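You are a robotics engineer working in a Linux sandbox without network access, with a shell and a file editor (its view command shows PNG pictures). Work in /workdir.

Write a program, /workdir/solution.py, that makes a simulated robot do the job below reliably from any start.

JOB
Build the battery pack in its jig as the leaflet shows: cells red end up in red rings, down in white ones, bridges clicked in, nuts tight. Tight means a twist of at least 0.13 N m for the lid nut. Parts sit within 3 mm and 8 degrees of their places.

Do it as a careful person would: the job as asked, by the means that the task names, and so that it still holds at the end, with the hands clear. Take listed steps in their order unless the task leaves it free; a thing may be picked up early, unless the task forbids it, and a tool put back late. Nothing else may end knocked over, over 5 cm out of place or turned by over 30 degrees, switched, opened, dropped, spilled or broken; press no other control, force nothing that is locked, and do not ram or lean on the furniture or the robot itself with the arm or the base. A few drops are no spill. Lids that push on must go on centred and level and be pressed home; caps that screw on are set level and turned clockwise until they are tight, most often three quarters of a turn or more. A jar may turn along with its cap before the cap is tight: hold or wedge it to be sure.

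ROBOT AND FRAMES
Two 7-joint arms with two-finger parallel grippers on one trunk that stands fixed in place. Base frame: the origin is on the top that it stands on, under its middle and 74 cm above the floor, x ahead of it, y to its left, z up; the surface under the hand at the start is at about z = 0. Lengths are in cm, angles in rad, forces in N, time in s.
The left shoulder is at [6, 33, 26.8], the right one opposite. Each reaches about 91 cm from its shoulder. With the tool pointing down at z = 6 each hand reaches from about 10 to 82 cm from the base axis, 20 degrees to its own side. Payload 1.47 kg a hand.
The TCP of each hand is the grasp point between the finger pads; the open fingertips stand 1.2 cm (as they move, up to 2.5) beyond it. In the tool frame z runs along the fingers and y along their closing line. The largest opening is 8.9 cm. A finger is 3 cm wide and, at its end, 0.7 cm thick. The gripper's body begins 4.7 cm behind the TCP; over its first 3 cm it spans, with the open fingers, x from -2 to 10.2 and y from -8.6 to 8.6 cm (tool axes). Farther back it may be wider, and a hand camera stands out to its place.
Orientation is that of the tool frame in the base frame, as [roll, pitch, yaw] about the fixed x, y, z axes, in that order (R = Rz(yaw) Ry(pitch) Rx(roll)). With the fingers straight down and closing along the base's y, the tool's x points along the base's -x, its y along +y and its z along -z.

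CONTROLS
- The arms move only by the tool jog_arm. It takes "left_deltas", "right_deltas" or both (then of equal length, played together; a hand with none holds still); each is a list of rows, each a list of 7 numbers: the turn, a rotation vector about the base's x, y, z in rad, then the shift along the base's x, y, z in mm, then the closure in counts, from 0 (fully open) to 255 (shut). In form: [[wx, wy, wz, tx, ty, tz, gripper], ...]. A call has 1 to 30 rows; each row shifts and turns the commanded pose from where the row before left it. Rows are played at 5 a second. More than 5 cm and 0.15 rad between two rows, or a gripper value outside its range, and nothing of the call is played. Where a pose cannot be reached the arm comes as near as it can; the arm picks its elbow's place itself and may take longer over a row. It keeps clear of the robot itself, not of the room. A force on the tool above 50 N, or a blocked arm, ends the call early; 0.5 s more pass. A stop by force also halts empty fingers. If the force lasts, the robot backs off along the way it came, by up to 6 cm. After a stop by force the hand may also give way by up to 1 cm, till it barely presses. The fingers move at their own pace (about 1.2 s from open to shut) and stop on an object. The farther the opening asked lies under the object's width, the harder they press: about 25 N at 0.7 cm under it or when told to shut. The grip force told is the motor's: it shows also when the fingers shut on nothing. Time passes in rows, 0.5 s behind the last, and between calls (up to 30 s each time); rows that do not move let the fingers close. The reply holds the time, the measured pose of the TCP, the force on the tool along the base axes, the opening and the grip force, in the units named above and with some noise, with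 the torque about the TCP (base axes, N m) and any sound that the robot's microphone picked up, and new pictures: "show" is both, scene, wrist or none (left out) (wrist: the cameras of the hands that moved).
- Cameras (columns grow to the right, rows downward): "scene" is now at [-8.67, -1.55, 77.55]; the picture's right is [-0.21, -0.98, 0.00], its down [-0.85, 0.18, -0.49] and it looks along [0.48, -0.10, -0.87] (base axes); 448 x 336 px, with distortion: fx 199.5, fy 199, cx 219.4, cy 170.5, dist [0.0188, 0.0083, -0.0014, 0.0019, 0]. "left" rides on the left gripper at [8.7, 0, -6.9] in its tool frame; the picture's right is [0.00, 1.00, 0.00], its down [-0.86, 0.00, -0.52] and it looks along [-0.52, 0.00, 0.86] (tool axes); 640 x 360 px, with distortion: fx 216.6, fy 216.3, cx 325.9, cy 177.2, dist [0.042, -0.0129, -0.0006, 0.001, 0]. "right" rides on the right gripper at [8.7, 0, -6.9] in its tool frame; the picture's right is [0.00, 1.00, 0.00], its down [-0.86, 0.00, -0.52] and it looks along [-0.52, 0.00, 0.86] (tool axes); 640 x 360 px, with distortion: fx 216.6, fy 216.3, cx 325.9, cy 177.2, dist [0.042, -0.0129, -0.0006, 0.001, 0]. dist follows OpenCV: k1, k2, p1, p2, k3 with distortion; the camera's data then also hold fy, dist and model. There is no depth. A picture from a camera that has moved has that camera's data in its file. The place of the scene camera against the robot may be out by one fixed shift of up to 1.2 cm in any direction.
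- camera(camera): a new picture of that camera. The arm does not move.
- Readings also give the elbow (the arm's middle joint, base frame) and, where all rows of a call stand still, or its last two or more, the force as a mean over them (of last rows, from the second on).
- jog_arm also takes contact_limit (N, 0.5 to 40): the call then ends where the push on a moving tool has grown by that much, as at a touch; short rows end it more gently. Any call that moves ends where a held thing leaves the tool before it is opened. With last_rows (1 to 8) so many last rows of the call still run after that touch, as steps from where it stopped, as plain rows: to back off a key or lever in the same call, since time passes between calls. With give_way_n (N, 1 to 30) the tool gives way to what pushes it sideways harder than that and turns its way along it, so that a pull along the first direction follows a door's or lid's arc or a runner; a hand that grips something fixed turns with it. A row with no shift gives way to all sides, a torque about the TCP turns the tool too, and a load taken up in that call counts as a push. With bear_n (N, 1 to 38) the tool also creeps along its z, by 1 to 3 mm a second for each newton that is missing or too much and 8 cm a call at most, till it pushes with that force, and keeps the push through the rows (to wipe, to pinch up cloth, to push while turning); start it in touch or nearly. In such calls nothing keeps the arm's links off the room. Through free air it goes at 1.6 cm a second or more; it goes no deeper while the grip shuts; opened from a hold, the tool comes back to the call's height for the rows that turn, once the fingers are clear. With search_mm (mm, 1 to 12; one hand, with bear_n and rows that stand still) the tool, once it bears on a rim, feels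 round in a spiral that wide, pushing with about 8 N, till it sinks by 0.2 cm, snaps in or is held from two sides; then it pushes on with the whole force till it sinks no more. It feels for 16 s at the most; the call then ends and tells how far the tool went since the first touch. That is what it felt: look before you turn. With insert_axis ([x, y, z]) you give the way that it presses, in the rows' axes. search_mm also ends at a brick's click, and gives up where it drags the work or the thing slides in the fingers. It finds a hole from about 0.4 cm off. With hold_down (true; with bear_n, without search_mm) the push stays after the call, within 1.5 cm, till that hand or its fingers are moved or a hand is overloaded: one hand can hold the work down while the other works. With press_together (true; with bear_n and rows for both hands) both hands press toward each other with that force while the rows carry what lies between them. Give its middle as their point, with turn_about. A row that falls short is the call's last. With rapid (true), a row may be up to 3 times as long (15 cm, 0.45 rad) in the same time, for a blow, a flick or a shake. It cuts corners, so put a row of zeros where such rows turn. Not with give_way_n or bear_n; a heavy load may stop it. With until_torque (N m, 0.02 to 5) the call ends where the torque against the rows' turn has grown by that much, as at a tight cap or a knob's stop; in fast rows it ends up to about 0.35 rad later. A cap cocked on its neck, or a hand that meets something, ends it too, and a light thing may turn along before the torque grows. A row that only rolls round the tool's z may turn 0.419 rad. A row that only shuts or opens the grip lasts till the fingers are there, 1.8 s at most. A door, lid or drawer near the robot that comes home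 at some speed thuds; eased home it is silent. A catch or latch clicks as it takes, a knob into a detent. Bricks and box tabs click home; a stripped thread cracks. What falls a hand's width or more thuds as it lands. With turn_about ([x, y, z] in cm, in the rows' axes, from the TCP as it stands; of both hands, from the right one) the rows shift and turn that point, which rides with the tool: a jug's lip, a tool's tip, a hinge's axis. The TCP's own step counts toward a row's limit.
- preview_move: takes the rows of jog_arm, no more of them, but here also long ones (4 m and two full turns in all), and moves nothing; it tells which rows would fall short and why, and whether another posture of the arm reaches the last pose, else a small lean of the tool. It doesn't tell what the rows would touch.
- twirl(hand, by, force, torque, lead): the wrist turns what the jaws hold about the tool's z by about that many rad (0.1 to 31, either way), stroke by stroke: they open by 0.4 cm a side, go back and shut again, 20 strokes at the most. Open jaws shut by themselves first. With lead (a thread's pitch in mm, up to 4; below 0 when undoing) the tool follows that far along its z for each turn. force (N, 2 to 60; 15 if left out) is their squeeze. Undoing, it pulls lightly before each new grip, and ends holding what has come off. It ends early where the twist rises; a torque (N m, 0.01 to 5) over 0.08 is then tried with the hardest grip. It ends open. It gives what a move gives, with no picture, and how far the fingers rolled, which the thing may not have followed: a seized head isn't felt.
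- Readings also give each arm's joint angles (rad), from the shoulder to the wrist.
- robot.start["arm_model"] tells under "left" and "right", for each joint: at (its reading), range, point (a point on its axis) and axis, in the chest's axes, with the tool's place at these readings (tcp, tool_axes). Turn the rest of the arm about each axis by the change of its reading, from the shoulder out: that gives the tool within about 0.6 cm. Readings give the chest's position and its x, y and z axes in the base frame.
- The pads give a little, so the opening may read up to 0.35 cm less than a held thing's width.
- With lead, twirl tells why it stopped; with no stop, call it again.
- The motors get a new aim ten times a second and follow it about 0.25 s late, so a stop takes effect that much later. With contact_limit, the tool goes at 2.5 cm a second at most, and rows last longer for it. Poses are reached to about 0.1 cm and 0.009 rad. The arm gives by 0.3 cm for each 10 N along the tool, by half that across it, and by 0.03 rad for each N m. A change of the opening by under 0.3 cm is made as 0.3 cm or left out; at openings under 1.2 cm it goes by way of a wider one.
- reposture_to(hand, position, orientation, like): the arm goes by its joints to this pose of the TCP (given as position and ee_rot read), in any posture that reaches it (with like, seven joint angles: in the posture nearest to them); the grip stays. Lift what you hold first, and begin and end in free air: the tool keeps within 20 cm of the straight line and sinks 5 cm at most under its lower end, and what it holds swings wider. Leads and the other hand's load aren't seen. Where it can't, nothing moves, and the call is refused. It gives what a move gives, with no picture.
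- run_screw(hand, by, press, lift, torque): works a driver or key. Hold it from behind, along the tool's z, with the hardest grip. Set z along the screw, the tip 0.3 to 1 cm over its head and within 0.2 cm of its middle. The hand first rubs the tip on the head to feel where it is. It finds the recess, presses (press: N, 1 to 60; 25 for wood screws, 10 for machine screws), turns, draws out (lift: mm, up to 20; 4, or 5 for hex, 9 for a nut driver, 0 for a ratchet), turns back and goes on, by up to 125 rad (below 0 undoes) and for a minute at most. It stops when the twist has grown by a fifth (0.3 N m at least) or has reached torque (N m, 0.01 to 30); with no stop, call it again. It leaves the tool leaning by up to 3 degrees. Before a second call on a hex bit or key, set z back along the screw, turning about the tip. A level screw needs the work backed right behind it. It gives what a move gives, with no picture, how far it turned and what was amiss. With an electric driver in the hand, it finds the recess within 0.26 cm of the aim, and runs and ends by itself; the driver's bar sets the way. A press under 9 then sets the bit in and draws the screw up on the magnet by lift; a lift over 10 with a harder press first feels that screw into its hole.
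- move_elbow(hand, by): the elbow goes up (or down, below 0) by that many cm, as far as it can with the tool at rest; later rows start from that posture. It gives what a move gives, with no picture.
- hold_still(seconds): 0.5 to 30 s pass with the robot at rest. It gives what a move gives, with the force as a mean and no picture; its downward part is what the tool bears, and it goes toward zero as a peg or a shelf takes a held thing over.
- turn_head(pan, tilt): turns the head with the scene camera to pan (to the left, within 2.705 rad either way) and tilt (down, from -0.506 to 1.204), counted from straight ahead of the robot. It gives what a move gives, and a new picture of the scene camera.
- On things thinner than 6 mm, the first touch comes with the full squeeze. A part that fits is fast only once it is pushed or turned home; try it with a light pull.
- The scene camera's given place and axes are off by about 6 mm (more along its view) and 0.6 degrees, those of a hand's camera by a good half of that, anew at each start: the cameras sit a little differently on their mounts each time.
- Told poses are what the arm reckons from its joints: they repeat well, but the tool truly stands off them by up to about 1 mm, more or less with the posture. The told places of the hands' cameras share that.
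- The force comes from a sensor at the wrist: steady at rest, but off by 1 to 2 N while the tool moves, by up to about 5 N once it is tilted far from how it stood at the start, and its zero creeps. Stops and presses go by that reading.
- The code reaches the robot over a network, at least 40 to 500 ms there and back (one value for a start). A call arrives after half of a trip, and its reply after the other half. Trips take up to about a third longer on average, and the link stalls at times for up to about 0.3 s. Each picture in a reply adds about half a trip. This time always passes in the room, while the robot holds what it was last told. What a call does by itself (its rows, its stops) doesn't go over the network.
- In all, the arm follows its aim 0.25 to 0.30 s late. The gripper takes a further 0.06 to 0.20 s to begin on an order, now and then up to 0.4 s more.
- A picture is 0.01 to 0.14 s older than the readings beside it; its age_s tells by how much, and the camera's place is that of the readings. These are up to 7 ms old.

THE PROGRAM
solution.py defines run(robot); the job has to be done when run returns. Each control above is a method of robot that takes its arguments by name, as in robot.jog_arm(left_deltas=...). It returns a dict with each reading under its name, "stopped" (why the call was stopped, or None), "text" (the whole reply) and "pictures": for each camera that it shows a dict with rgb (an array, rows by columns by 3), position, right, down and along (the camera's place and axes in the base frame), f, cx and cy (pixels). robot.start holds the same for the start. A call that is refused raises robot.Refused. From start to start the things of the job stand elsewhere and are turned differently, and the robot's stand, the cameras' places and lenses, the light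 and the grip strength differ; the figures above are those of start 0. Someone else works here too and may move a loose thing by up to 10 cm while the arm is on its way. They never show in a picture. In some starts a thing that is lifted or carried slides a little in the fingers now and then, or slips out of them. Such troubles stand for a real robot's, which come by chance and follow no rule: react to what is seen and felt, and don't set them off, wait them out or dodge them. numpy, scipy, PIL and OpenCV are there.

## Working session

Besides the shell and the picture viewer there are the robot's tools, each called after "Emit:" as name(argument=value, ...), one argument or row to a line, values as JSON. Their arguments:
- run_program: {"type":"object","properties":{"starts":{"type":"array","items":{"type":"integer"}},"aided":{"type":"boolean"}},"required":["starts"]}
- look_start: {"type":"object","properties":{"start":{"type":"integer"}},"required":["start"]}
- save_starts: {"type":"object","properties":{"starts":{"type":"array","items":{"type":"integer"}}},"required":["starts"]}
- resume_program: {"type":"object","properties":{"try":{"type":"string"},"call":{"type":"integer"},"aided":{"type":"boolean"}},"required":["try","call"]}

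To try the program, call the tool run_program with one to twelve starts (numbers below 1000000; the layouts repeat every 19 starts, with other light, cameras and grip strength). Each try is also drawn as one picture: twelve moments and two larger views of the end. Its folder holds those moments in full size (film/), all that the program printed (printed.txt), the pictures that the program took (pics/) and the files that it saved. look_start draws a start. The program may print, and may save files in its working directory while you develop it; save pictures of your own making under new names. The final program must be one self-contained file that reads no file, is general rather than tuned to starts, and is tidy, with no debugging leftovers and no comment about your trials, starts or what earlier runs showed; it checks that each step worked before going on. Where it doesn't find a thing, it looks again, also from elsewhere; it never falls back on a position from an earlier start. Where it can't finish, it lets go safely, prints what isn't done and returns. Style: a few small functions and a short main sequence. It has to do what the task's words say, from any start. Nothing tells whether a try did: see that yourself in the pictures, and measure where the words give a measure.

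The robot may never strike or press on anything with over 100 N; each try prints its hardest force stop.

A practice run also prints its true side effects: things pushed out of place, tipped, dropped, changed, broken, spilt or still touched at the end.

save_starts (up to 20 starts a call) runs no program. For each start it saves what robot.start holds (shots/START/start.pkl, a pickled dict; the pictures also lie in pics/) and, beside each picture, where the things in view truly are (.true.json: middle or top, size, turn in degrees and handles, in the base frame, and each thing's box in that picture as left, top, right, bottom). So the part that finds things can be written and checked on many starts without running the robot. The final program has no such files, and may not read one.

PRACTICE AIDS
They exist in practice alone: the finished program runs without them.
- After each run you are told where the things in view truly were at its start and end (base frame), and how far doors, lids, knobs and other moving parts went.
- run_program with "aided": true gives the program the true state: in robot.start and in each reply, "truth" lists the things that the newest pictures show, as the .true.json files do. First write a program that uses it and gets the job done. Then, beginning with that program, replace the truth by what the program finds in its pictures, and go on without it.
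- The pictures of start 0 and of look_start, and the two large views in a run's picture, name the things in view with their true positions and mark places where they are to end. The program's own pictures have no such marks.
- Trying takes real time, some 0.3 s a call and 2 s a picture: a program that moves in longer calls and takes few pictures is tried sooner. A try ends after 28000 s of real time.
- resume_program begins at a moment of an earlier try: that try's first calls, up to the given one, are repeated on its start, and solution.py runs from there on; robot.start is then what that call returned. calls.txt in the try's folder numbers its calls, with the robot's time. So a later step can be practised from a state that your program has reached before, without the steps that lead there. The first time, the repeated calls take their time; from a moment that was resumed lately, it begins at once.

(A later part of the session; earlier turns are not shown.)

```bash
cd /workdir && cat src/10_geometry.py src/20_things.py src/25_kinds.py src/30_vision.py
```

```text
"""Builds the battery pack: cells, upper holder, bridges, board, lid and nuts.

Lengths are in cm, angles in rad, forces in N. A pose is a 4 x 4 matrix.
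"""
import collections
import contextlib
import functools
import itertools

import cv2
import numpy as np
from scipy.spatial import cKDTree
from scipy.spatial.transform import Rotation

# ---------------------------------------------------------------- geometry

X, Y, Z = np.eye(3)
DOWN = np.diag([-1.0, 1.0, -1.0])


def rot(vector):
    return cv2.Rodrigues(np.asarray(vector, float))[0]


def rotvec(matrix):
    return Rotation.from_matrix(matrix).as_rotvec()


def pose(turn=np.eye(3), place=(0, 0, 0)):
    result = np.eye(4)
    result[:3, :3], result[:3, 3] = turn, place
    return result


def shift(vector):
    return pose(place=vector)


def inv(frame):
    return pose(frame[:3, :3].T, -frame[:3, :3].T @ frame[:3, 3])


def apply(frame, points):
    return np.asarray(points, float) @ frame[:3, :3].T + frame[:3, 3]


def spin(yaw):
    return pose(rot(Z * yaw))


def raised(frame, height):
    return shift(Z * height) @ frame


def offset(a, b):
    """How far two poses lie apart, and by what angle."""
    return norm((a - b)[:3, 3]), norm(rotvec(a[:3, :3] @ b[:3, :3].T))


def near(a, b, distance, turn):
    return bool(np.less(offset(a, b), (distance, turn)).all())


def nudged(frame, step, pivot):
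    """The frame turned by step[3:] about the pivot and shifted by step[:3]."""
    turn = rot(step[3:])
    return pose(turn, pivot - turn @ pivot + step[:3]) @ frame


def dot(a, b):
    return np.einsum("...i,...i", a, b)


def norm(vectors):
    return np.sqrt(dot(vectors, vectors))


def unit(vectors):
    return vectors / np.maximum(norm(vectors), 1e-9)[..., None]


def angle(a, b):
    return float(np.arccos(np.clip(unit(a) @ unit(b), -1, 1)))


def heading(vector):
    return float(np.arctan2(vector[1], vector[0]))


def circle(count):
    angles = np.arange(count) * 2 * np.pi / count
    return np.c_[np.cos(angles), np.sin(angles), np.zeros(count)]


def block(colour, half_x, half_y, low, high, x=0.0, y=0.0, corner=0.0):
    return colour, x, y, half_x, half_y, corner, low, high


def disc(colour, radius, low, high, x=0.0, y=0.0):
    return block(colour, radius, radius, low, high, x, y, radius)


def beyond_outline(x, y, half_x, half_y, corner):
    """How far points lie outside a rounded rectangle round the origin."""
    x, y = abs(x) - half_x + corner, abs(y) - half_y + corner
    return np.hypot(np.maximum(x, 0), np.maximum(y, 0)) + np.minimum(np.maximum(x, y), 0) - corner


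def outline(x, y, half_x, half_y, corner, spacing):
    """Points round a rounded rectangle, and the tangents there."""
    inner = np.array([half_x - corner, half_y - corner, 0])
    count = 4 * max(3 if inner.max() < 0.01 else 1, round(corner * np.pi / 2 / spacing))
    normals = circle(count) @ rot(Z * np.pi / count).T
    points = [np.sign(normals) * inner + corner * normals] if corner else []
    tangents = [np.cross(Z, normals)] if corner else []
    for normal in np.round(circle(4)):
        along = np.cross(Z, normal)
        half = abs(along @ inner)
        steps = max(0, round(2 * half / spacing))
        stops = ((np.arange(steps) + 0.5) / max(steps, 1) * 2 - 1) * half
        points.append(normal * (abs(normal @ inner) + corner) + np.outer(stops, along))
        tangents.append(np.tile(along, (steps, 1)))
    return np.vstack(points) + [x, y, 0], np.vstack(tangents)


class Shape:
    """A body made of upright prisms, each of one colour."""

    FACES = np.vstack([circle(16), Z, -Z])

    def __init__(self, *solids, spacing=0.25, ground="unknown"):
        self.solids, self.spacing = solids, spacing
        self.colours = np.array([solid[0] for solid in solids] + [ground])
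        self.dims = np.array([solid[1:] for solid in solids], float)
        x, y, half_x, half_y, corner, low, high = self.dims.T
        self.middles = np.c_[x, y, (low + high) / 2]
        self.halves = np.c_[half_x, half_y, (high - low) / 2]
        self.offsets = self.middles @ self.FACES.T + self.halves @ abs(self.FACES).T
        self.offsets -= np.outer(corner, abs(self.FACES).sum(1) - 1)
        self.low = (self.middles - self.halves).min(0)
        self.high = (self.middles + self.halves).max(0)
        self.middle = (self.low + self.high) / 2
        self.corners = np.vstack([self.middles + self.halves * signs for signs in itertools.product((-1, 1), repeat=3)])
        self.radius = norm(self.high - self.middle)
        self.outlines = [outline(*dims[:5], spacing * max(1, dims[2] / 12)) for dims in self.dims]

    def cast(self, eye, rays):
        """Distance, solid and face where each ray first meets the body, from 2 cm on (inf, -1 for a miss)."""
        sight = self.middles - eye
        ray, solid = np.nonzero(dot(sight, sight) - (rays @ sight.T) ** 2 < dot(self.halves, self.halves))
        slope = (rays @ self.FACES.T + 1e-9).astype("f4")[ray]
        reach = (self.offsets - self.FACES @ eye).astype("f4")[solid] / slope
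        entries = np.where(slope < 0, reach, -np.inf)
        entry = entries.max(1)
        hits = np.flatnonzero((entry > 2) & (entry < np.where(slope > 0, reach, np.inf).min(1)))
        hits = hits[np.argsort(-entry[hits], kind="stable")]
        distances, (solids, faces) = np.full(len(rays), np.inf), np.full((2, len(rays)), -1)
        distances[ray[hits]], solids[ray[hits]], faces[ray[hits]] = entry[hits], solid[hits], entries[hits].argmax(1)
        return distances, solids, faces

    def rims(self, eye):
        """Points, tangents and solids of the lines that each solid turns to the eye."""
        found = []
        for index, (dims, (points, tangents)) in enumerate(zip(self.dims, self.outlines)):
            low, high = dims[5:]
            facing = dot(tangents[:, 1::-1] * [1, -1], (eye - points)[:, :2]) > 0
            levels = [(high, facing | (eye[2] > high)), (low, facing | (eye[2] < low))][:1 + (high - low > 0.03)]
            lines = [(points[seen] + Z * level, tangents[seen]) for level, seen in levels]
            heights = np.arange(low + self.spacing / 2, high, self.spacing)
            if len(heights) and facing.any():
                around = np.sign(RIM) * (self.halves[index] - dims[4]) + dims[4] * RIM + [*dims[:2], 0]
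                sight = around[:, 0] - eye[0] + 1j * (around[:, 1] - eye[1])
                bearing = np.angle(sight * np.conj(sight.mean()))
                for point in around[[bearing.argmin(), bearing.argmax()]]:
                    lines.append((point + np.outer(heights, Z), np.tile(Z, (len(heights), 1))))
            found += [(points, tangents, np.full(len(points), index)) for points, tangents in lines]
        return [np.concatenate(column) for column in zip(*found)]

    def distance(self, points):
        """How far the nearest of the points stays from the body; below zero if it is inside."""
        x, y, z = points.T.astype("f4")[:, None] - self.middles.T.astype("f4")[..., None]
        half_x, half_y, half_z, corner = np.c_[self.halves, self.dims[:, 4]].T.astype("f4")[..., None]
        return float(np.maximum(beyond_outline(x, y, half_x, half_y, corner), abs(z) - half_z).min(initial=9.0))

    def placed(self, frame):
        """The solids as they stand at a pose that is square to the axes."""
        middles, halves = apply(frame, self.middles), self.halves @ abs(frame[:3, :3]).T
        corners = self.dims[:, 4] * abs(frame[2, 2])
        return [block(colour, half_x, half_y, z - half_z, z + half_z, x, y, corner) for colour, corner, (x, y, z),
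                (half_x, half_y, half_z) in zip(self.colours, corners, middles, halves)]

    @functools.cache
    def skin(self, spacing):
        """Points spread over the body's surface."""
        found = []
        for x, y, half_x, half_y, corner, low, high in self.dims[self.halves[:, 2] > 0.015]:
            ring = outline(x, y, half_x, half_y, corner, spacing)[0]
            found += [ring + Z * level for level in np.linspace(low, high, int((high - low) / spacing) + 2)]
            for scale in np.arange(0, 1, spacing / min(half_x, half_y)):
                found += [(ring - [x, y, 0]) * scale + [x, y, level] for level in (low, high)]
        points = np.vstack(found)
        return points[np.unique(np.round(points / spacing * 1.5), axis=0, return_index=True)[1]]


RIM = circle(96) @ rot(Z * np.pi / 96).T


# ---------------------------------------------------------------- the things of the job

COLOURS = dict(                  # of faces that look up, against the plate's grey
    orange=(1.57, 0.85, 0.39), blue=(0.46, 0.73, 1.17), brass=(1.3, 1.06, 0.62), teal=(0.48, 0.95, 0.91),
    red=(1.3, 0.54, 0.52), dark=(0.42, 0.41, 0.42), white=(1.46, 1.39, 1.3), yellow=(1.36, 1.1, 0.33),
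    board=(0.29, 0.51, 0.75), mat=(0.62, 0.83, 1.07), plate=(1, 1, 1),
    **dict.fromkeys(("copper", "steel", "unknown"), (np.nan,) * 3))

PLATE = 0.8                      # top of the jig's plate
ROD_TOP, RING_TOP = 10.7, 1.68   # in the pack's frame: x along the pack, z up from the plate
ENDS = (-5.22, 5.22)
POCKETS = [(x, y) for y in (-1.75, 1.75) for x in (-2.6, 0.0, 2.6)]
CUPS = [(x, y) for y in (-6.2, -0.7) for x in (-12.5, -17.0, -21.5)]


def lower_holder(ring_colours):
    rings = [(disc(colour, 1.26, 1.53, RING_TOP, *pocket), disc("dark", 0.96, RING_TOP, RING_TOP + 0.002, *pocket))
             for pocket, colour in zip(POCKETS, ring_colours)]
    return Shape(block("dark", 4.16, 3.03, 0, 1.53), block("dark", 6.24, 1.22, 0, 1.53),
                 *(disc("unknown", 0.2, 1.53, ROD_TOP, x) for x in ENDS), *itertools.chain(*rings))


PLATE_TOP = block("unknown", 29.93, 11.92, -0.01, 0, corner=0.8)
STANDS = [block("unknown", 0.4, 1.7, 0, 1.0, x, 0.8) for x in (13.2, 20.8)]
JIG = Shape(block("unknown", 6.65, 3.45, 0, 1.0), *(disc("unknown", 1.35, 0, 1.4, *cup) for cup in CUPS), *STANDS)
CELL = Shape(disc("teal", 0.9, 0, 5.35), disc("red", 0.9, 5.35, 6.43), disc("unknown", 0.43, 6.43, 6.5),
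             disc("unknown", 0.8, -0.002, 0))
UPPER = Shape(block("dark", 4.1, 3.0, 0, 1.4), block("dark", 6.2, 1.2, 0, 1.4),
              *(disc("dark", 0.77, 1.4, 2.5, x) for x in ENDS),
              *(disc("unknown", 0.24, 2.5, 2.502, x) for x in ENDS),
              *(disc("unknown", 0.37, 1.4, 1.402, *pocket) for pocket in POCKETS),
              *(disc("unknown", 1.0, -0.002, 0, *pocket) for pocket in POCKETS))
BRIDGE = Shape(block("orange", 2.48, 0.7, 0.58, 1.4, corner=0.2), block("copper", 2.48, 0.7, 0.578, 0.58, corner=0.2),
               block("copper", 2.38, 0.6, 0.4, 0.578, corner=0.3),
               *(disc("steel", 0.38, 0, 0.4, x) for x in (-1.75, 1.75)), spacing=0.2)
BOARD = Shape(block("board", 6.1, 2.0, 0, 0.18, corner=0.3), block("yellow", 1.08, 0.69, 0.18, 2.2, x=1.2, corner=0.15),
              *(disc("unknown", 0.25, z, z + 0.002, x) for x in ENDS for z in (-0.002, 0.18)))
LID = Shape(block("white", 6.33, 2.81, 0.15, 1.4, corner=0.6),
            block("yellow", 1.74, 1.26, 1.4, 1.402, x=-2.0), block("unknown", 1.1, 0.78, 1.4, 1.402, x=1.22, corner=0.2),
            *(disc("unknown", 0.25, 1.4, 1.402, x) for x in ENDS), *(disc("white", 0.6, 0, 0.15, x) for x in ENDS))
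NUT = Shape(disc("blue", 1.08, 0.45, 1.29), disc("brass", 0.7, 0, 0.45),
            disc("unknown", 0.23, 1.29, 1.292), disc("unknown", 0.3, -0.002, 0), spacing=0.15)


def tip_reach(width):
    """How far the fingertips stand beyond the TCP at an opening."""
    return np.sqrt(5.5 ** 2 - (width / 2 - 0.85) ** 2) - 2.96


@functools.cache
def gripper(width):
    """The hand at an opening, in the tool frame."""
    tip, gap = tip_reach(width), width / 2
    fingers = [part for side in (-1, 1) for part in (
        block("dark", 1.5, 0.35, tip - 4.2, tip, y=side * (gap + 0.35)),
        block("dark", 0.95, 0.62, tip - 4.6, tip - 1.0, y=side * (gap + 0.62)),
        block("dark", 1.4, 1.0, tip - 6.0, tip - 4.0, y=side * (gap + 1.1)),
        block("dark", 1.2, 2.2, -8.5, tip - 5.6, y=side * (gap * 0.7 + 3.6)))]
    return Shape(*fingers, block("white", 3.0, 5.5, -10, -4.7, corner=1), block("white", 4.2, 5.5, -28, -9, corner=3),
                 block("dark", 1.5, 2.0, -13.2, -8.3, x=-4.6), block("dark", 3.0, 1.5, -12, -7.5, x=5.5),
                 block("dark", 1.5, 2.6, -10, -5.5, x=8.8))


# ---------------------------------------------------------------- the sorts of parts, and how they can be held

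UP, ROUND, OVER, ASIDE, FLAT = (pose(rot(turn * np.pi)) for turn in (0 * Z, Z, X, X / 2, Y / 2))
HEELED, PITCHED = pose(rot(X * 0.82)), OVER @ pose(rot(Y * 0.31))
SPINS = [spin(step * np.pi / 12) for step in range(24)]
SLIDES = (0, -0.9, 0.9)

Grasp = collections.namedtuple("Grasp", "cost frame width")


def pinches(width, centre, depths, steps, slides=SLIDES, yaws=(0,), cost=0.0, end=UP):
    """Grasps across a width of a part, leaning from its top by up to so many steps of 15 degrees."""
    tilts = np.arange(-steps, steps + 1) * np.pi / 12
    return [Grasp(cost + abs(tilt) + 2 * abs(slide) + 3 * (1 - depth / depths[0]),
                  end @ shift(centre) @ spin(yaw) @ pose(DOWN @ rot(Y * tilt))
                  @ shift([slide, 0, depth - tip_reach(width)]), width)
            for yaw, tilt, slide, depth in itertools.product(yaws, tilts, slides, depths)]


def from_below(width, along, level):
    """Grasps of a part that lies upside down, toward either end, which leave its middle free for the other hand."""
    return [grasp for x in (-along, along)
            for grasp in pinches(width, (x, 0, -level), (0.5, 0.2), 2, (0,), (0, np.pi), cost=6, end=OVER)]


def grounded(shape, frame):
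    """The pose moved up or down until the shape just touches the level zero."""
    return raised(frame, -apply(frame, shape.skin(0.2))[:, 2].min())


class Kind:
    """A sort of part.

    rests: the ways it can lie, each with the colours that then give it away; turns: the turns that leave it the same;
    rim: how far above its seat it may catch.
    """

    def __init__(self, name, count, shape, rests, turns, rim, grasps):
        self.name, self.count, self.shape, self.rim = name, count, shape, rim
        self.rests = [grounded(shape, rest @ shift(-shape.middles[0])) for rest, *_ in rests]
        self.keys = [colours for _, *colours in rests]
        self.turns = np.array(turns)
        self.grasps = sorted(grasps, key=lambda grasp: grasp.cost)


class Part:
    """A loose part, where it was last seen and the views that were taken while it lay there."""

    def __init__(self, kind, frame, views=()):
        self.kind, self.frame, self.views = kind, frame, collections.deque(views, 16)
        self.laid = not views    # by the robot itself, at a good place

    @property
    def middle(self):
        return apply(self.frame, self.kind.shape.middle)


CELLS = Kind("cell", 6, CELL, [(rest, "teal", "red") for rest in (UP, OVER, FLAT, inv(FLAT))],
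             SPINS, 1.3, [grasp for end in (UP, raised(OVER, 6.5))
< truncated lines 330-333 >
...GE, [(rest, "orange") for rest in (UP, OVER, ASIDE, inv(ASIDE), HEELED, inv(HEELED))],
               (UP, ROUND), 0.5, pinches(1.4, (0, 0, 1), (0.32, 0.1, -0.12), 12)
               + pinches(4.96, (0, 0, 1), (0.32, 0.1, -0.12), 12, yaws=(np.pi / 2,), cost=2)
               + pinches(4.96, (0, 0, 0.4), (0.1,), 2, yaws=(np.pi / 2,), cost=6, end=raised(ASIDE, 1)))
BOARDS = Kind("board", 1, BOARD, [(UP, "board", "yellow"), (ROUND, "board", "yellow"), (OVER, "board"),
                                  (PITCHED, "board"), (ROUND @ PITCHED, "board")], (UP,), 2.3,
              pinches(1.4, (1.2, 0, 1.4), (0.8, 0.4), 3, yaws=(0, np.pi))
              + pinches(2.2, (1.2, 0, 1.4), (0.8, 0.4), 3, yaws=(-np.pi / 2, np.pi / 2), cost=2)
              + from_below(4.0, 3.2, 0.1))
LIDS = Kind("lid", 1, LID, [(UP, "white", "yellow"), (ROUND, "white", "yellow"), (OVER, "white")], (UP,), 2.1,
            pinches(5.6, (0, 0, 0.8), (0.55, 0.3), 2, yaws=(0, np.pi)) + from_below(5.6, 3.2, 0.6))
NUTS = Kind("nut", 2, NUT, [(UP, "blue"), (OVER, "brass"), (ASIDE, "blue"), (inv(ASIDE), "blue")], SPINS, 0.7,
            pinches(2.18, (0, 0, 0.87), (0.5, 0.25, 0.1), 6)
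            + pinches(1.4, (0, 0, -0.2), (0.15,), 0, slides=(0,), cost=6, end=OVER)
            + pinches(1.4, (0, -1.15, 0), (0.4,), 0, slides=(0,), yaws=(-np.pi / 2, np.pi / 2), cost=6, end=ASIDE))
KINDS = (UPPERS, LIDS, BOARDS, CELLS, BRIDGES, NUTS)


# ---------------------------------------------------------------- seeing

def tone(rgb):
    """Two hue figures and the brightness of colours that are told relative to the jig's grey."""
    return np.log(np.asarray(rgb, "f4") + 0.06) @ np.array([[1, 0, 1 / 3], [-1, -1, 1 / 3], [0, 1, 1 / 3]], "f4")


TONES = {name: tone(rgb) for name, rgb in COLOURS.items()}
SCATTER = np.vstack([np.zeros(9), np.random.default_rng(0).normal(size=(39, 9))])


def likeness(tones, ideal):
    """How well tones match ideal ones, from 0 to 1, allowing for shade and for paler or deeper hues."""
    red, blue, light = np.moveaxis(ideal.astype("f4") + 1e-4, -1, 0)
    depth = np.hypot(red, blue)
    redder, bluer, lighter = tones[..., 0] - red, tones[..., 1] - blue, tones[..., 2] - light
    along = (redder * red + bluer * blue) / depth / np.maximum(0.05 + 0.28 * depth, 0.12)
    across = (redder * blue - bluer * red) / depth / (0.12 + 0.08 * depth)
    return np.exp(-0.5 * (along ** 2 + across ** 2 + (lighter / (0.3 + 0.15 * (light < -0.6))) ** 2))


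def paint(shape, frame, solids, faces):
    """The tones that faces of a posed shape should have: darker the less they look up, nan if unknown."""
    shade = 0.55 * (1 - np.clip(shape.FACES @ frame[2, :3], 0, 1))[faces] * (solids >= 0)
    return np.array([TONES[colour] for colour in shape.colours])[solids] - np.outer(shade, Z)


class View:
    """A picture with its camera's pose and the bodies that may hide things in it."""

    def __init__(self, picture, mount=np.eye(4), grey=None):
        axes = np.column_stack([picture[name] for name in ("right", "down", "along")])
        self.told = pose(rot(rotvec(axes)), picture["position"])
        self.camera = self.told @ mount
        self.focal = np.array([picture["f"], picture.get("fy", picture["f"])])
        self.centre = np.array([picture["cx"], picture["cy"]])
        self.lens = np.array(picture.get("dist", np.zeros(5)), float)
        self.rgb = cv2.GaussianBlur(np.asarray(picture["rgb"], "f4"), (0, 0), 0.6)
        self.size = np.array(self.rgb.shape[1::-1])
        self.grey = np.full(3, 138.0) if grey is None else grey
        self.hand = []
        self.scene = []

    def pixels(self, points):
        """Pixels of points that are given in the camera's frame."""
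        x, y = (np.clip(points[..., axis] / np.maximum(points[..., 2], 1e-3), -2, 2) for axis in (0, 1))
        k1, k2, p1, p2, k3 = self.lens
        square = np.minimum(x * x + y * y, 3.5)
        swell = 1 + square * (k1 + square * (k2 + square * k3)) + 2 * (p2 * x + p1 * y)
        return np.stack([x * swell + square * p2, y * swell + square * p1], -1) * self.focal + self.centre

    def project(self, points):
        return self.pixels(apply(inv(self.camera), points))

    def rays(self, pixels):
        """Directions in the base frame in which pixels look."""
        points = np.c_[(pixels - self.centre) / self.focal, np.ones(len(pixels))]
        for _ in range(5):
            points[:, :2] += (pixels - self.pixels(points)) / self.focal
        return unit(points) @ self.camera[:3, :3].T

    def shows(self, pixels, margin=3):
        return ((pixels > margin) & (pixels < self.size - 1 - margin)).all(-1)

    def colour_at(self, pixels):
        grid = np.asarray(pixels, "f4").reshape(-1, pixels.shape[-2], 2)
        found = cv2.remap(self.rgb, grid, None, cv2.INTER_LINEAR, borderMode=cv2.BORDER_REPLICATE)
        return found.reshape(*pixels.shape[:-1], 3) / self.grey.astype("f4")

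    def depth(self, rays, bodies):
        """How far each ray runs before it meets one of the bodies."""
        nearest = np.full(len(rays), np.inf)
        for shape, frame in bodies:
            sight = apply(frame, shape.middle) - self.camera[:3, 3]
            close = sight @ sight - (rays @ sight) ** 2 < shape.radius ** 2
            if close.any():
                eye = apply(inv(frame), self.camera[:3, 3])
                nearest[close] = np.minimum(nearest[close], shape.cast(eye, rays[close] @ frame[:3, :3])[0])
        return nearest

    def balance(self, points):
        """Takes the plate's grey from those of the points that show it."""
        pixels = self.project(points)
        colours = self.colour_at(pixels)[self.shows(pixels)] * self.grey
        tones = tone(colours / 138)
        plain = (norm(tones[:, :2]) < 0.25) & (tones[:, 2] > -0.55)
        if plain.sum() > 40:
            self.grey = np.median(colours[plain], 0)

    def unexplained(self, colour):
        """Two layers: how well each pixel matches the colour, and whether it is free of known bodies."""
        free = np.ones(self.rgb.shape[:2], "u1")
        for index, (shape, frame) in enumerate(self.hand + self.scene):
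            for name, dims, (ring, _) in zip(shape.colours, shape.dims, shape.outlines):
                points = apply(inv(self.camera) @ frame, np.vstack([ring + Z * level for level in dims[5:]]))
                if (index < len(self.hand) or name == colour) and points[:, 2].min() > 0.5:
                    cv2.fillConvexPoly(free, cv2.convexHull(self.pixels(points).round().astype("i4")), 0)
        free = cv2.erode(free, np.ones((3, 3), "u1"))
        tones = tone(self.rgb / self.grey)
        shades = (0, 0.6) if colour in ("teal", "red", "orange", "brass") else (0,)
        match = np.max([likeness(tones, TONES[colour] - shade * Z) for shade in shades], 0)
        match *= match > np.maximum(likeness(tones, TONES["mat"]), likeness(tones, TONES["plate"] - 0.1 * Z))
        return np.dstack([match * free, free]).astype("f4")

    def sees(self, points, slack=0.25):
        """Which points lie in the picture with nothing known in front of them."""
        sight = points - self.camera[:3, 3]
        free = self.depth(unit(sight), self.hand + self.scene) > norm(sight) - slack
        return free & self.shows(self.project(points))


def visible_edges(shape, view, frame):
    """Edge points of a posed shape that show in a view, their normals there and the tones to each side."""
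    eye = apply(inv(frame), view.camera[:3, 3])
    points, tangents, owner = shape.rims(eye)
    sight, distance = unit(points - eye), norm(points - eye)
    across = unit(np.cross(sight, tangents)) / view.focal[0]
    rays = np.vstack([sight + across * step for step in (-2.2, -0.7, 0.7, 2.2)])
    depths, solids, faces = (found.reshape(4, -1) for found in shape.cast(eye, rays))
    colour, capped = shape.colours[solids], faces >= 16
    crease = (capped[1] != capped[2]) & (capped[0] == capped[1]) & (capped[2] == capped[3])
    crease &= (colour[0] == colour[1]) & (colour[2] == colour[3]) & (colour[1] != "unknown")
    keep = ((colour[1] != colour[2]) | crease) & (solids[1:3] == owner).any(0)
    keep &= ((solids == owner) | (depths > distance - 0.35))[1:3].all(0)
    points, tangents, across = points[keep], tangents[keep], across[keep] * distance[keep, None]
    pixels = view.project(apply(frame, points))
    along = unit(view.project(apply(frame, points + 0.01 * tangents)) - pixels)
    normals = along[:, ::-1] * [1, -1]
    normals *= np.sign(((view.project(apply(frame, points + across)) - pixels) * normals).sum(1))[:, None]
    free = view.sees(apply(frame, np.vstack([points - 2 * across, points + 2 * across]))).reshape(2, -1).all(0)
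    before, after = (paint(shape, frame, solids[side], faces[side])[keep][free] for side in (1, 2))
    return points[free], pixels[free], normals[free], before, after


def match_edges(shape, view, frame, reach):
    """Visible edge points, their normals in the picture, and how far along these edges show, with what merit."""
    points, pixels, normals, before, after = visible_edges(shape, view, frame)
    if not len(points):
        return points, normals, np.zeros((0, 3)), np.zeros((0, 3))
    steps = np.arange(-2 * reach - 4, 2 * reach + 5) / 2
    line, along = pixels[:, None] + steps[:, None] * normals[:, None], normals[:, None, ::-1] * [1, -1]
    profile = sum(view.colour_at(line + side * along) for side in (-1, 0, 1)) / 3
    tones, roots = tone(profile), np.sqrt(profile)
    slope, sharp = norm(roots[:, 5:-3] - roots[:, 3:-5]), norm(profile[:, 5:-3] - profile[:, 3:-5])
    merit = slope / (slope + 0.08) * np.pad((slope[:, 1:-1] >= slope[:, :-2]) & (slope[:, 1:-1] > slope[:, 2:]),
                                            ((0, 0), (1, 1)))
    shadow = np.concatenate([(tones[:, 2 * reach] - before)[:, 2], (tones[:, -1 - 2 * reach] - after)[:, 2]])
    shadow = np.clip(np.median([0, *shadow[np.isfinite(shadow)]]), -0.6, 0.1) * Z
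    for ideal, own, other in ((before, tones[:, :-8], tones[:, 8:]), (after, tones[:, 8:], tones[:, :-8])):
        here, there = (likeness(side - shadow, ideal[:, None]) for side in (own, other))
        merit *= np.nan_to_num((0.1 + 0.9 * np.sqrt(here)) * np.clip(1 + 2 * (here - there), 0.1, 1), nan=1.0)
    best = np.argsort(-merit[:, 1:-1], axis=1)[:, :3] + 1
    left, middle, right = (np.take_along_axis(sharp, best + step, 1) for step in (-1, 0, 1))
    fine = np.clip(0.5 * (left - right) / np.minimum(left - 2 * middle + right, -1e-6), -1, 1)
    return points, normals, steps[best + 4] + fine / 2, np.take_along_axis(merit, best, 1)


def consensus(slopes, offsets, merits, numbers, reach):
    """The change of the numbers that brings the most edge points onto edges, and the share of them that it does.

    The numbers count in their spreads. Several first guesses are refined side by side.
    """
    guesses = SCATTER[:len(SCATTER) if reach > 2 else 1, :len(numbers)]
    changes = guesses / np.hypot(1, norm(slopes.T) / np.sqrt(len(slopes)) * 2.5 / reach)
    for scale in np.linspace(max(1, reach / 4), max(0.4, reach / 8), 6):
        weights = merits / (1 + ((offsets - (changes @ slopes.T)[..., None]) / scale) ** 2) ** 2
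        stiffness = (slopes.T * weights.sum(2)[:, None]) @ slopes + np.eye(len(numbers))
        changes = np.linalg.solve(stiffness, (dot(weights, offsets) @ slopes - numbers)[..., None])[..., 0]
    hits = (np.minimum(merits / 0.3, 1) * np.exp(-0.5 * (offsets - (changes @ slopes.T)[..., None]) ** 2)).max(2)
    best = np.argmax(hits.sum(1) - dot(numbers + changes, numbers + changes))
    return changes[best], float(hits[best].mean())


def adjust(shape, views, place, spread, reaches):
    """Fits numbers to the pictures. place(numbers) gives the shape's pose and each view's camera."""
    def positions(numbers):
        frame, cameras = place(numbers @ steps)
        return np.concatenate([dot(view.pixels(apply(inv(camera) @ frame, points)), normals)
                               for view, camera, (points, normals, _, _) in zip(views, cameras, matches)])

    steps = np.diag(spread)[np.flatnonzero(spread)]
    numbers, support = np.zeros(len(steps)), 0.0
    for reach in reaches:
        frame, cameras = place(numbers @ steps)
        for view, camera in zip(views, cameras):
            view.camera = camera
        matches = [match_edges(shape, view, frame, reach) for view in views]
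        offsets, merits = (np.vstack(column) for column in list(zip(*matches))[2:])
        if len(merits) < 8:
            return numbers @ steps, 0.0
        here = positions(numbers)
        slopes = np.array([positions(numbers + step) - here for step in np.eye(len(steps)) / 100]).T * 100
        change, support = consensus(slopes, offsets, merits, numbers, reach)
        numbers += change
    return numbers @ steps, support


def fit(shape, views, frame, spread, reaches=(6, 3, 2), axes=np.eye(3)):
    """The pose near frame that the pictures show, and the share of its edges that they bear out.

    The spread tells how freely it may shift along and turn about each of the axes.
    """
    def place(numbers):
        step = np.r_[axes @ numbers[:3], axes @ numbers[3:]]
        return nudged(frame, step, apply(frame, shape.middle)), [view.camera for view in views]

    numbers, support = adjust(shape, views, place, spread, reaches)
    return place(numbers)[0], support


def colouring(shape, views, frame):
    """How well the pictures show each of the shape's main colours at a pose, from 0 to 1. Steel shows by its glint."""
    matches, colours = [np.zeros(0)], [[]]
    for view in views:
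        corners = view.project(apply(frame, list(itertools.product(*zip(shape.low, shape.high)))))
        low, high = np.maximum(corners.min(0), 2), np.minimum(corners.max(0), view.size - 3)
        if (high - low).min() < 2:
            continue
        step = max(1.0, np.sqrt(np.prod(high - low) / 1500))
        grid = np.mgrid[low[0]:high[0]:step, low[1]:high[1]:step].T
        rays, rgb = view.rays(grid.reshape(-1, 2)), view.colour_at(grid)
        distance, solids, faces = shape.cast(apply(inv(frame), view.camera[:3, 3]), rays @ frame[:3, :3])
        span = int(0.55 * view.focal[0] / step / norm(view.camera[:3, 3] - frame[:3, 3])) * 2 + 3
        glints = cv2.morphologyEx(rgb.min(2), cv2.MORPH_TOPHAT, np.ones((span, span))).ravel()
        match = likeness(tone(rgb).reshape(-1, 3), paint(shape, frame, solids, faces))
        match = np.where(shape.colours[solids] == "steel", 2 * glints, match)
        seen = (view.depth(rays, view.hand + view.scene) > distance - 0.25) & np.isfinite(match)
        matches.append(np.minimum(match[seen] / 0.3, 1))
        colours.append(shape.colours[solids[seen]])
    matches, colours = np.concatenate(matches), np.concatenate(colours)
    shares = [matches[colours == colour].mean() for colour in set(colours) if np.mean(colours == colour) > 0.06]
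    return float(np.prod(shares) ** (1 / len(shares))) if len(matches) > 20 else 0.0
```

```bash
cd /workdir && cat src/40_arms.py src/50_bench.py
```

```text
# ---------------------------------------------------------------- the arms

OPEN = 8.89
CRUISE = 13.5                    # what passes above this height clears all that stands on the table
MARGIN = 2.0                     # that the robot keeps between its arms
EYE, GAZE = np.array([8.7, 0, -6.9]), np.array([-0.24, 0, 0.97])    # the hand camera and its freest direction
MAST = np.array([[0, 0, 2, 5.5], [4, 0, 8, 4.5], *np.linspace([0, 0, 12, 2.5], [-16, 0, 75, 2.5], 12)])


class Trouble(Exception):
    """A step did not work."""


def gaps(balls, others):
    """The narrowest gap between two sets of balls, each ball as x, y, z and radius."""
    apart = norm(balls[..., :, None, :3] - others[..., None, :, :3])
    return (apart - balls[..., :, None, 3] - others[..., None, :, 3]).min((-1, -2))


class Chain:
    """An arm's kinematics, for many postures at once."""

    def __init__(self, model, chest):
        self.at, (self.lows, self.highs) = np.array(model["at"]), np.array(model["range"]).T
        self.points = points = apply(chest, model["point"])
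        self.axes = axes = unit(np.array(model["axis"]) @ chest[:3, :3].T)
        self.tool = chest @ pose(rot(rotvec(np.array(model["tool_axes"]).T)), model["tcp"])
        back = axes[4] * np.sign(axes[4] @ (points[3] - points[4]))
        hand = [((0, 0, -14), 5.5), ((0, -3, -7), 4), ((0, 3, -7), 4), ((8.8, 0, -7.5), 2.8), ((0, 0, 0), 2.5)]
        balls = [*((0, points[0] * [1, 1, share], 5.5) for share in (0.1, 0.35, 0.6)),
                 *((0, points[0] + side * axes[1], 5.3) for side in (-5.5, 0, 5.5)),
                 *((2, points[1] + share * (points[2] - points[1]), 6) for share in (0.4, 0.7, 1)),
                 *((3, points[3] + side * axes[3], 5.5) for side in (-4, 4)),
                 *((4, points[4] + length * back, 5.5) for length in (32, 24, 16, 8)),
                 (4, points[4], 6), (6, apply(self.tool, -22 * Z), 5),
                 *((6, apply(self.tool, centre), radius) for centre, radius in hand)]
        self.carriers, self.centres, self.radii = (np.array(column) for column in zip(*balls))

    def links(self, joints):
        """How each link has moved from the model's posture."""
        turns = ((joints - self.at)[..., None] * self.axes).reshape(-1, 3)
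        links = np.tile(np.eye(4), (len(joints), 7, 1, 1))
        links[..., :3, :3] = Rotation.from_rotvec(turns).as_matrix().reshape(-1, 7, 3, 3)
        links[..., :3, 3] = self.points - (links[..., :3, :3] @ self.points[..., None])[..., 0]
        for index in range(1, 7):
            links[:, index] = links[:, index - 1] @ links[:, index]
        return links

    def tools(self, joints):
        return self.links(joints)[:, 6] @ self.tool

    def balls(self, joints):
        """Balls that fill the arm, from its foot to its fingers."""
        links = self.links(joints)[:, self.carriers]
        centres = (links[..., :3, :3] @ self.centres[..., None])[..., 0] + links[..., :3, 3]
        return np.dstack([centres, np.tile(self.radii, (len(joints), 1))])

    def solve(self, goals, joints, rounds, easing=0.0):
        """Postures near the given ones that reach the goals, and which of them do."""
        for index in range(rounds):
            links = self.links(joints)
            tools, axes = links[:, 6] @ self.tool, (links[..., :3, :3] @ self.axes[..., None])[..., 0]
            points = (links[..., :3, :3] @ self.points[..., None])[..., 0] + links[..., :3, 3]
            miss = np.c_[(goals - tools)[:, :3, 3] / 50, rotvec(goals[:, :3, :3] @ tools[:, :3, :3].swapaxes(1, 2))]
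            slopes = np.dstack([np.cross(axes, tools[:, None, :3, 3] - points) / 50, axes])
            ease = -easing * (index < rounds - 3) * joints * [0, 0, 1, 0, 0.4, 0, 0]
            wanted = miss[..., None] - slopes.swapaxes(1, 2) @ ease[..., None]
            step = ease + (slopes @ np.linalg.solve(slopes.swapaxes(1, 2) @ slopes + 1e-4 * np.eye(6), wanted))[..., 0]
            joints = joints + step / np.maximum(abs(step).max(1, keepdims=True) / 0.4, 1)
        return joints, norm(miss) < 0.01

    def postures(self, goals):
        """Postures with the elbow up that reach the goals, and which of them do."""
        wrists = goals[:, :3, 3] - 25 * goals[:, :3, 2] - self.points[0]
        joints = np.tile([0, -0.1, 0, 2.2, 0, 1.0, 0], (len(goals), 1))
        joints[:, 0] = np.arctan2(wrists[:, 1], wrists[:, 0]) * self.axes[0, 2]
        left = self.tools(joints)[:, :3, :3].swapaxes(1, 2) @ goals[:, :3, :3]
        turn = np.arctan2(left[:, 1, 0] - left[:, 0, 1], left[:, 0, 0] + left[:, 1, 1])
        joints[:, 6] = turn * np.sign(self.axes[6] @ self.tool[:3, 2])
        joints, reached = self.solve(goals, joints, 16, easing=0.7)
        joints[:, 6] = (joints[:, 6] + np.pi) % (2 * np.pi) - np.pi
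        return joints, reached

    def strain(self, joints, others):
        """How awkward each posture is: inf where a joint is at its end or the arm would meet something."""
        balls = self.balls(joints)
        play = np.minimum(joints - self.lows, self.highs - joints)
        room = np.minimum.reduce([gaps(balls[:, 15:], balls[:, :8]), gaps(balls[:, 6:], others),
                                  (balls[:, 6:18, 2] - balls[:, 6:18, 3]).min(1) - 8])
        strain = 3 * np.exp(-play / 0.12).sum(1) + 7 * np.exp(-np.maximum(room, 0) / 1.5)
        elbow, wrist = balls[:, 9:11, :3].mean(1) - self.points[0], balls[:, 15, :3] - self.points[0]
        strain += ((elbow * unit(np.cross(Z, wrist))).sum(1) / 14) ** 2 + 0.2 * joints[:, 4] ** 2
        strain += 2 * np.maximum(0, -0.6 - joints[:, 1]) ** 2 + 3 * np.maximum(0, 1.2 - joints[:, 3])
        return np.where((play.min(1) > 0.07) & (room > 0) & (joints[:, 3] > 0.55), strain, np.inf)


class Arm:
    """One arm with its hand and camera. Both arms share the dict of the latest readings."""

    def __init__(self, robot, side, readings):
        self.robot, self.side, self.readings = robot, side, readings
        chest = pose(np.array(readings["chest axes"]).T, readings["chest position"])
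        self.chain = Chain(readings["arm_model"][side], chest)
        self.outward = np.sign(self.chain.points[0, 1])
        self.mount, self.grey = np.eye(4), None
        self.closure = 0
        self.other = None
        self.load = None         # the held part, with its pose in the tool frame
        self.source = None       # the pose from which that part was taken
        self.shunned = []        # tool poses at which something went wrong
        self.parked = False
        self.heard = ""

    def read(self, name):
        return np.array(self.readings[f"{self.side}_{name}"])

    @property
    def tool(self):
        return pose(Rotation.from_euler("xyz", self.read("ee_rot")).as_matrix(), self.read("position"))

    @property
    def joints(self):
        return self.read("joint angles")[None]

    @property
    def width(self):
        return float(self.read("gripper_width"))

    @property
    def hand(self):
        return gripper(round(self.width, 1))

    @property
    def held(self):
        """The pose of the part in the hand."""
        return self.tool @ self.load.frame

    @property
    def rest(self):
        """A posture out of the other arm's way."""
        swing = (1.0 if self.outward > 0 else -0.25) * self.chain.axes[0, 2]
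        return np.array([[swing, -0.3, 0, 1.85, 0, 1.6, np.clip(self.joints[0, 6], -2, 2)]])

    def hull(self):
        """Points on the hand and its load, in the tool frame."""
        load = [apply(self.load.frame, self.load.kind.shape.corners)] if self.load else []
        return np.vstack([gripper(OPEN).corners, gripper(1.0).corners, *load])

    def call(self, control, **arguments):
        try:
            reply = getattr(self.robot, control)(**arguments)
        except self.robot.Refused as refusal:
            raise Trouble(f"{control} was refused: {refusal}") from refusal
        self.readings.update({"pictures": {}, **reply})
        self.heard += "".join(line for line in reply["text"].splitlines() if line.startswith("heard"))
        self.parked = False
        return reply

    def play(self, steps, show="none", **options):
        """Plays steps of turn and shift. Tells why they were stopped, if they were."""
        rows = [[*map(float, step * np.repeat([1, 10], 3)), self.closure] for step in steps]
        while rows:
            deltas, rows = {f"{self.side}_deltas": rows[:30]}, rows[30:]
            stopped = self.call("jog_arm", **deltas, show="none" if rows else show, **options)["stopped"]
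            if stopped:
                return stopped
        return None

    def glide(self, *frames, pace=4.0, **options):
        """Moves the tool through poses in straight lines, by at most pace cm a row."""
        steps = []
        for last, frame in zip((self.tool, *frames), frames):
            step = np.r_[rotvec(frame[:3, :3] @ last[:3, :3].T), (frame - last)[:3, 3]]
            count = int(max(norm(step[:3]) / 0.145, norm(step[3:]) / pace)) + 1
            steps += [step / count] * count
        return self.play(steps + [np.zeros(6)], **options)

    def aim_width(self, width):
        """Sets the opening that the next rows ask for; 0 shuts the fingers."""
        self.closure = int(np.clip(round(253.3 * (1 - width / OPEN)), 0, 255)) if width else 255

    def set_width(self, width, **options):
        self.aim_width(width)
        return self.play([np.zeros(6)] * 2, **options)

    def reposture(self, frame, joints):
        turn = Rotation.from_matrix(frame[:3, :3]).as_euler("xyz")
        return self.call("reposture_to", hand=self.side, position=frame[:3, 3].tolist(), orientation=turn.tolist(),
                         like=joints.tolist())["stopped"]


# ---------------------------------------------------------------- the bench, and moving and looking over it

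GRAIN = 0.25                     # of the maps of the table


class Bench:
    """The arms and what is known of the table: the jig, the pack with what is built into it, and what lies loose."""

    def __init__(self, robot):
        readings = dict(robot.start)
        self.arms = left, right = [Arm(robot, side, readings) for side in ("left", "right")]
        left.other, right.other = right, left
        self.jig = self.pack = shift((28, 0, PLATE)) @ spin(-np.pi / 2)     # where to look first
        self.stack = None
        self.built, self.parts = [], []
        self.lost = []           # parts that could not be had where they were thought to be

    def ground(self, points):
        """Height of the table under points, with room kept round the leaflet, the bag, the mast and the walls."""
        along, ahead, _ = np.moveaxis(apply(inv(self.jig), points), -1, 0)
        height = np.where((abs(along) < 30) & (abs(ahead) < 12), PLATE, 0.0)
        for _, x, y, half_x, half_y, _, _, high in STANDS:
            height = np.where((abs(along - x) < half_x) & (abs(ahead - y) < half_y), PLATE + high, height)
        height = np.where((abs(along) < 33) & (ahead > 16.5), np.minimum((ahead - 14.5) * 1.4, 28), height)
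        height = np.where((along > 38) & (abs(ahead - 4) < 14), 13, height)
        height = np.where(norm(points[..., :2]) < 6, 3, height)
        return np.where((along > 63) | (ahead > 38), 40, height)

    def floor(self, ceiling):
        """A function that gives the height of what could bear something at points, if it is under the ceiling."""
        def cells(points):
            return tuple(np.moveaxis(np.clip(points[..., :2] / GRAIN + 300.5, 0, 599).astype(int), -1, 0))

        tops, obstacles = np.zeros((600, 600), "f4"), self.obstacles()
        np.maximum.at(tops, cells(obstacles), obstacles[:, 2])
        for operation in (cv2.MORPH_CLOSE, cv2.MORPH_OPEN):
            tops = cv2.morphologyEx(tops, operation, np.ones((3, 3)))
        tops *= tops < ceiling
        return lambda points: np.maximum(self.ground(points), tops[cells(points)])

    def surroundings(self, arm, others=None):
        """Balls that an arm has to keep off: the mast, the wall to the right and the other arm, as in a posture."""
        balls = arm.other.chain.balls(arm.other.joints if others is None else others)[0]
        balls[:, 3] += MARGIN
        return np.vstack([MAST, [*apply(self.jig, (1059, 0, 30)), 1000], balls])

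    def bodies(self, without=None):
        fixed = [(JIG, self.jig), (self.stack, self.pack)] if self.stack else []
        return fixed + [(part.kind.shape, part.frame) for part in self.parts if part is not without]

    def obstacles(self, without=None):
        return np.vstack([apply(frame, shape.skin(0.3)) for shape, frame in self.bodies(without)])

    def lose(self, part):
        self.parts.remove(part)
        self.lost.append(part)

    def loose(self, kind):
        return [part for part in self.parts if part.kind is kind]

    def missing(self, kind):
        return kind.count - self.built.count(kind) - len(self.loose(kind))


def check(stopped):
    if stopped:
        raise Trouble(stopped)


def aloft(bench, arm, frame, extra=0.0):
    """The pose raised until the hand and its load clear everything on the table."""
    points = apply(frame, arm.hull())
    return raised(frame, max((np.maximum(bench.ground(points) + 3, CRUISE) + extra - points[:, 2]).max(), 0))


def route(bench, arm, goal):
    """Poses up, across and over the goal."""
    start, end = aloft(bench, arm, arm.tool), aloft(bench, arm, goal)
    (first, last), reached = arm.chain.postures(np.array([start, end]))
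    if not reached[1]:
        raise Trouble("a pose is out of reach")
    first[6] += 2 * np.pi * round((arm.joints[0, 6] - first[6]) / (2 * np.pi))
    between = arm.chain.tools(np.linspace(first, last, int(abs(last - first).max() / 0.28) + 2))[1:-1]
    between[:, 0, 3] = np.minimum(between[:, 0, 3], bench.jig[0, 3] + 16)
    return [start, *(aloft(bench, arm, frame) for frame in between), end]


def follow(bench, arm, joints, frames):
    """The postures in which the arm passes through poses, and their strains: inf from where it runs into trouble."""
    postures = [joints]
    for frame in frames:
        postures.append(arm.chain.solve(frame[None], postures[-1], 4)[0])
    postures = np.vstack(postures[1:])
    costs = arm.chain.strain(postures, bench.surroundings(arm))
    costs[np.logical_and.accumulate(np.isinf(costs))] = 20
    return postures, np.where(np.logical_or.accumulate(np.isinf(costs)), np.inf, costs)


def travel(bench, arm, goal, **options):
    """Takes the tool up, over everything and down to the goal. If need be, the arm changes posture in the open."""
    arm.shunned.append(goal)
    frames = route(bench, arm, goal)
    out = follow(bench, arm, arm.joints, [*frames, goal])[1]
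    postures, back = follow(bench, arm, arm.chain.postures(goal[None])[0], [goal, *frames[::-1]])
    if out[-1] > min(back[0] + 2, 19):
        detour = 0.2 * np.arange(len(frames))
        leave, enter = (out[:-1] + detour).argmin(), 1 + (back[1:] + detour).argmin()
        check(arm.glide(frames[0], *frames[:leave], aloft(bench, arm, frames[leave], 5)))
        frames = frames[-enter:]
        check(arm.reposture(aloft(bench, arm, frames[0], 5), postures[enter]))
    check(arm.glide(frames[0], *frames, frames[-1], goal, **options))
    if not near(arm.tool, goal, 0.6, 0.06):
        check(arm.glide(goal, **options))
    if not near(arm.tool, goal, 0.6, 0.06):
        raise Trouble("the arm fell short of a pose")
    arm.shunned.pop()


def park(bench, arm):
    if not arm.parked:
        rest = arm.rest
        travel(bench, arm, arm.chain.tools(rest)[0])
        if abs(arm.joints - rest)[0, 0] > 0.25:
            check(arm.reposture(arm.tool, rest[0]))
        arm.parked = True


def strains(bench, arm, tools):
    """How awkward it is for the arm to reach each tool pose with the other one parked, and the wrist's angles."""
    joints, reached = arm.chain.postures(tools)
    costs = arm.chain.strain(joints, bench.surroundings(arm, arm.other.rest))
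    apart = ((tools - np.reshape(arm.shunned, (-1, 1, 4, 4))) ** 2).sum(2) * [2, 2, 2, 0.01]
    costs = costs * (1 + np.exp(-apart[..., 3]).sum(0)) + 3 * np.exp(-apart.sum(2)).sum(0)
    return np.where(reached, costs, np.inf), joints[:, 6]


def vantage(bench, arm, target, distance, yaw):
    """The cost of an easy tool pose that views the target from about that distance and side, and the pose."""
    choices = list(itertools.product((0, -0.4, 0.4, -0.8, 0.8, -1.6, 1.6), (0.15, -0.1, 0.4, -0.35, 0.6)))
    frames = []
    for swing, tilt in choices:
        turn = rot(Z * (yaw + swing)) @ DOWN @ rot(Y * tilt)
        frames.append(aloft(bench, arm, pose(turn, target - turn @ (EYE + distance * GAZE))))
    costs = strains(bench, arm, np.array(frames))[0] + abs(np.array(choices) - [0, 0.15]) @ [4, 4]
    return costs.min(), frames[costs.argmin()]


def picture(bench, arm):
    """The view of the arm's camera, from the last reply if that has one."""
    pictures = arm.readings["pictures"]
    if arm.side not in pictures:
        pictures = arm.call("camera", camera=arm.side)["pictures"]
    view = View(pictures[arm.side], arm.mount, arm.grey)
    view.hand = [(arm.hand, arm.tool)]
    view.scene = bench.bodies()
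    view.balance(apply(bench.jig, np.mgrid[-29:30, -11:12, 0:1].reshape(3, -1).T))
    arm.grey = view.grey
    for part in bench.parts:
        part.views.append(view)
    return view


def look(bench, arms, target, distance, yaw):
    """A view of the target by whichever of the arms gets one more easily."""
    (cost, frame), arm = min(((vantage(bench, arm, target, distance, yaw), arm) for arm in arms),
                             key=lambda choice: choice[0][0] + 3 * choice[1].parked)
    if np.isinf(cost):
        raise Trouble("there is no view of a place")
    park(bench, arm.other)
    arm.aim_width(OPEN)
    travel(bench, arm, frame, show="wrist")
    return picture(bench, arm)


def glimpses(bench, sights):
    """Views of targets, each from a distance and a side, but for those that cannot be had."""
    for sight in sights:
        with contextlib.suppress(Trouble):
            yield look(bench, bench.arms, *sight)
```

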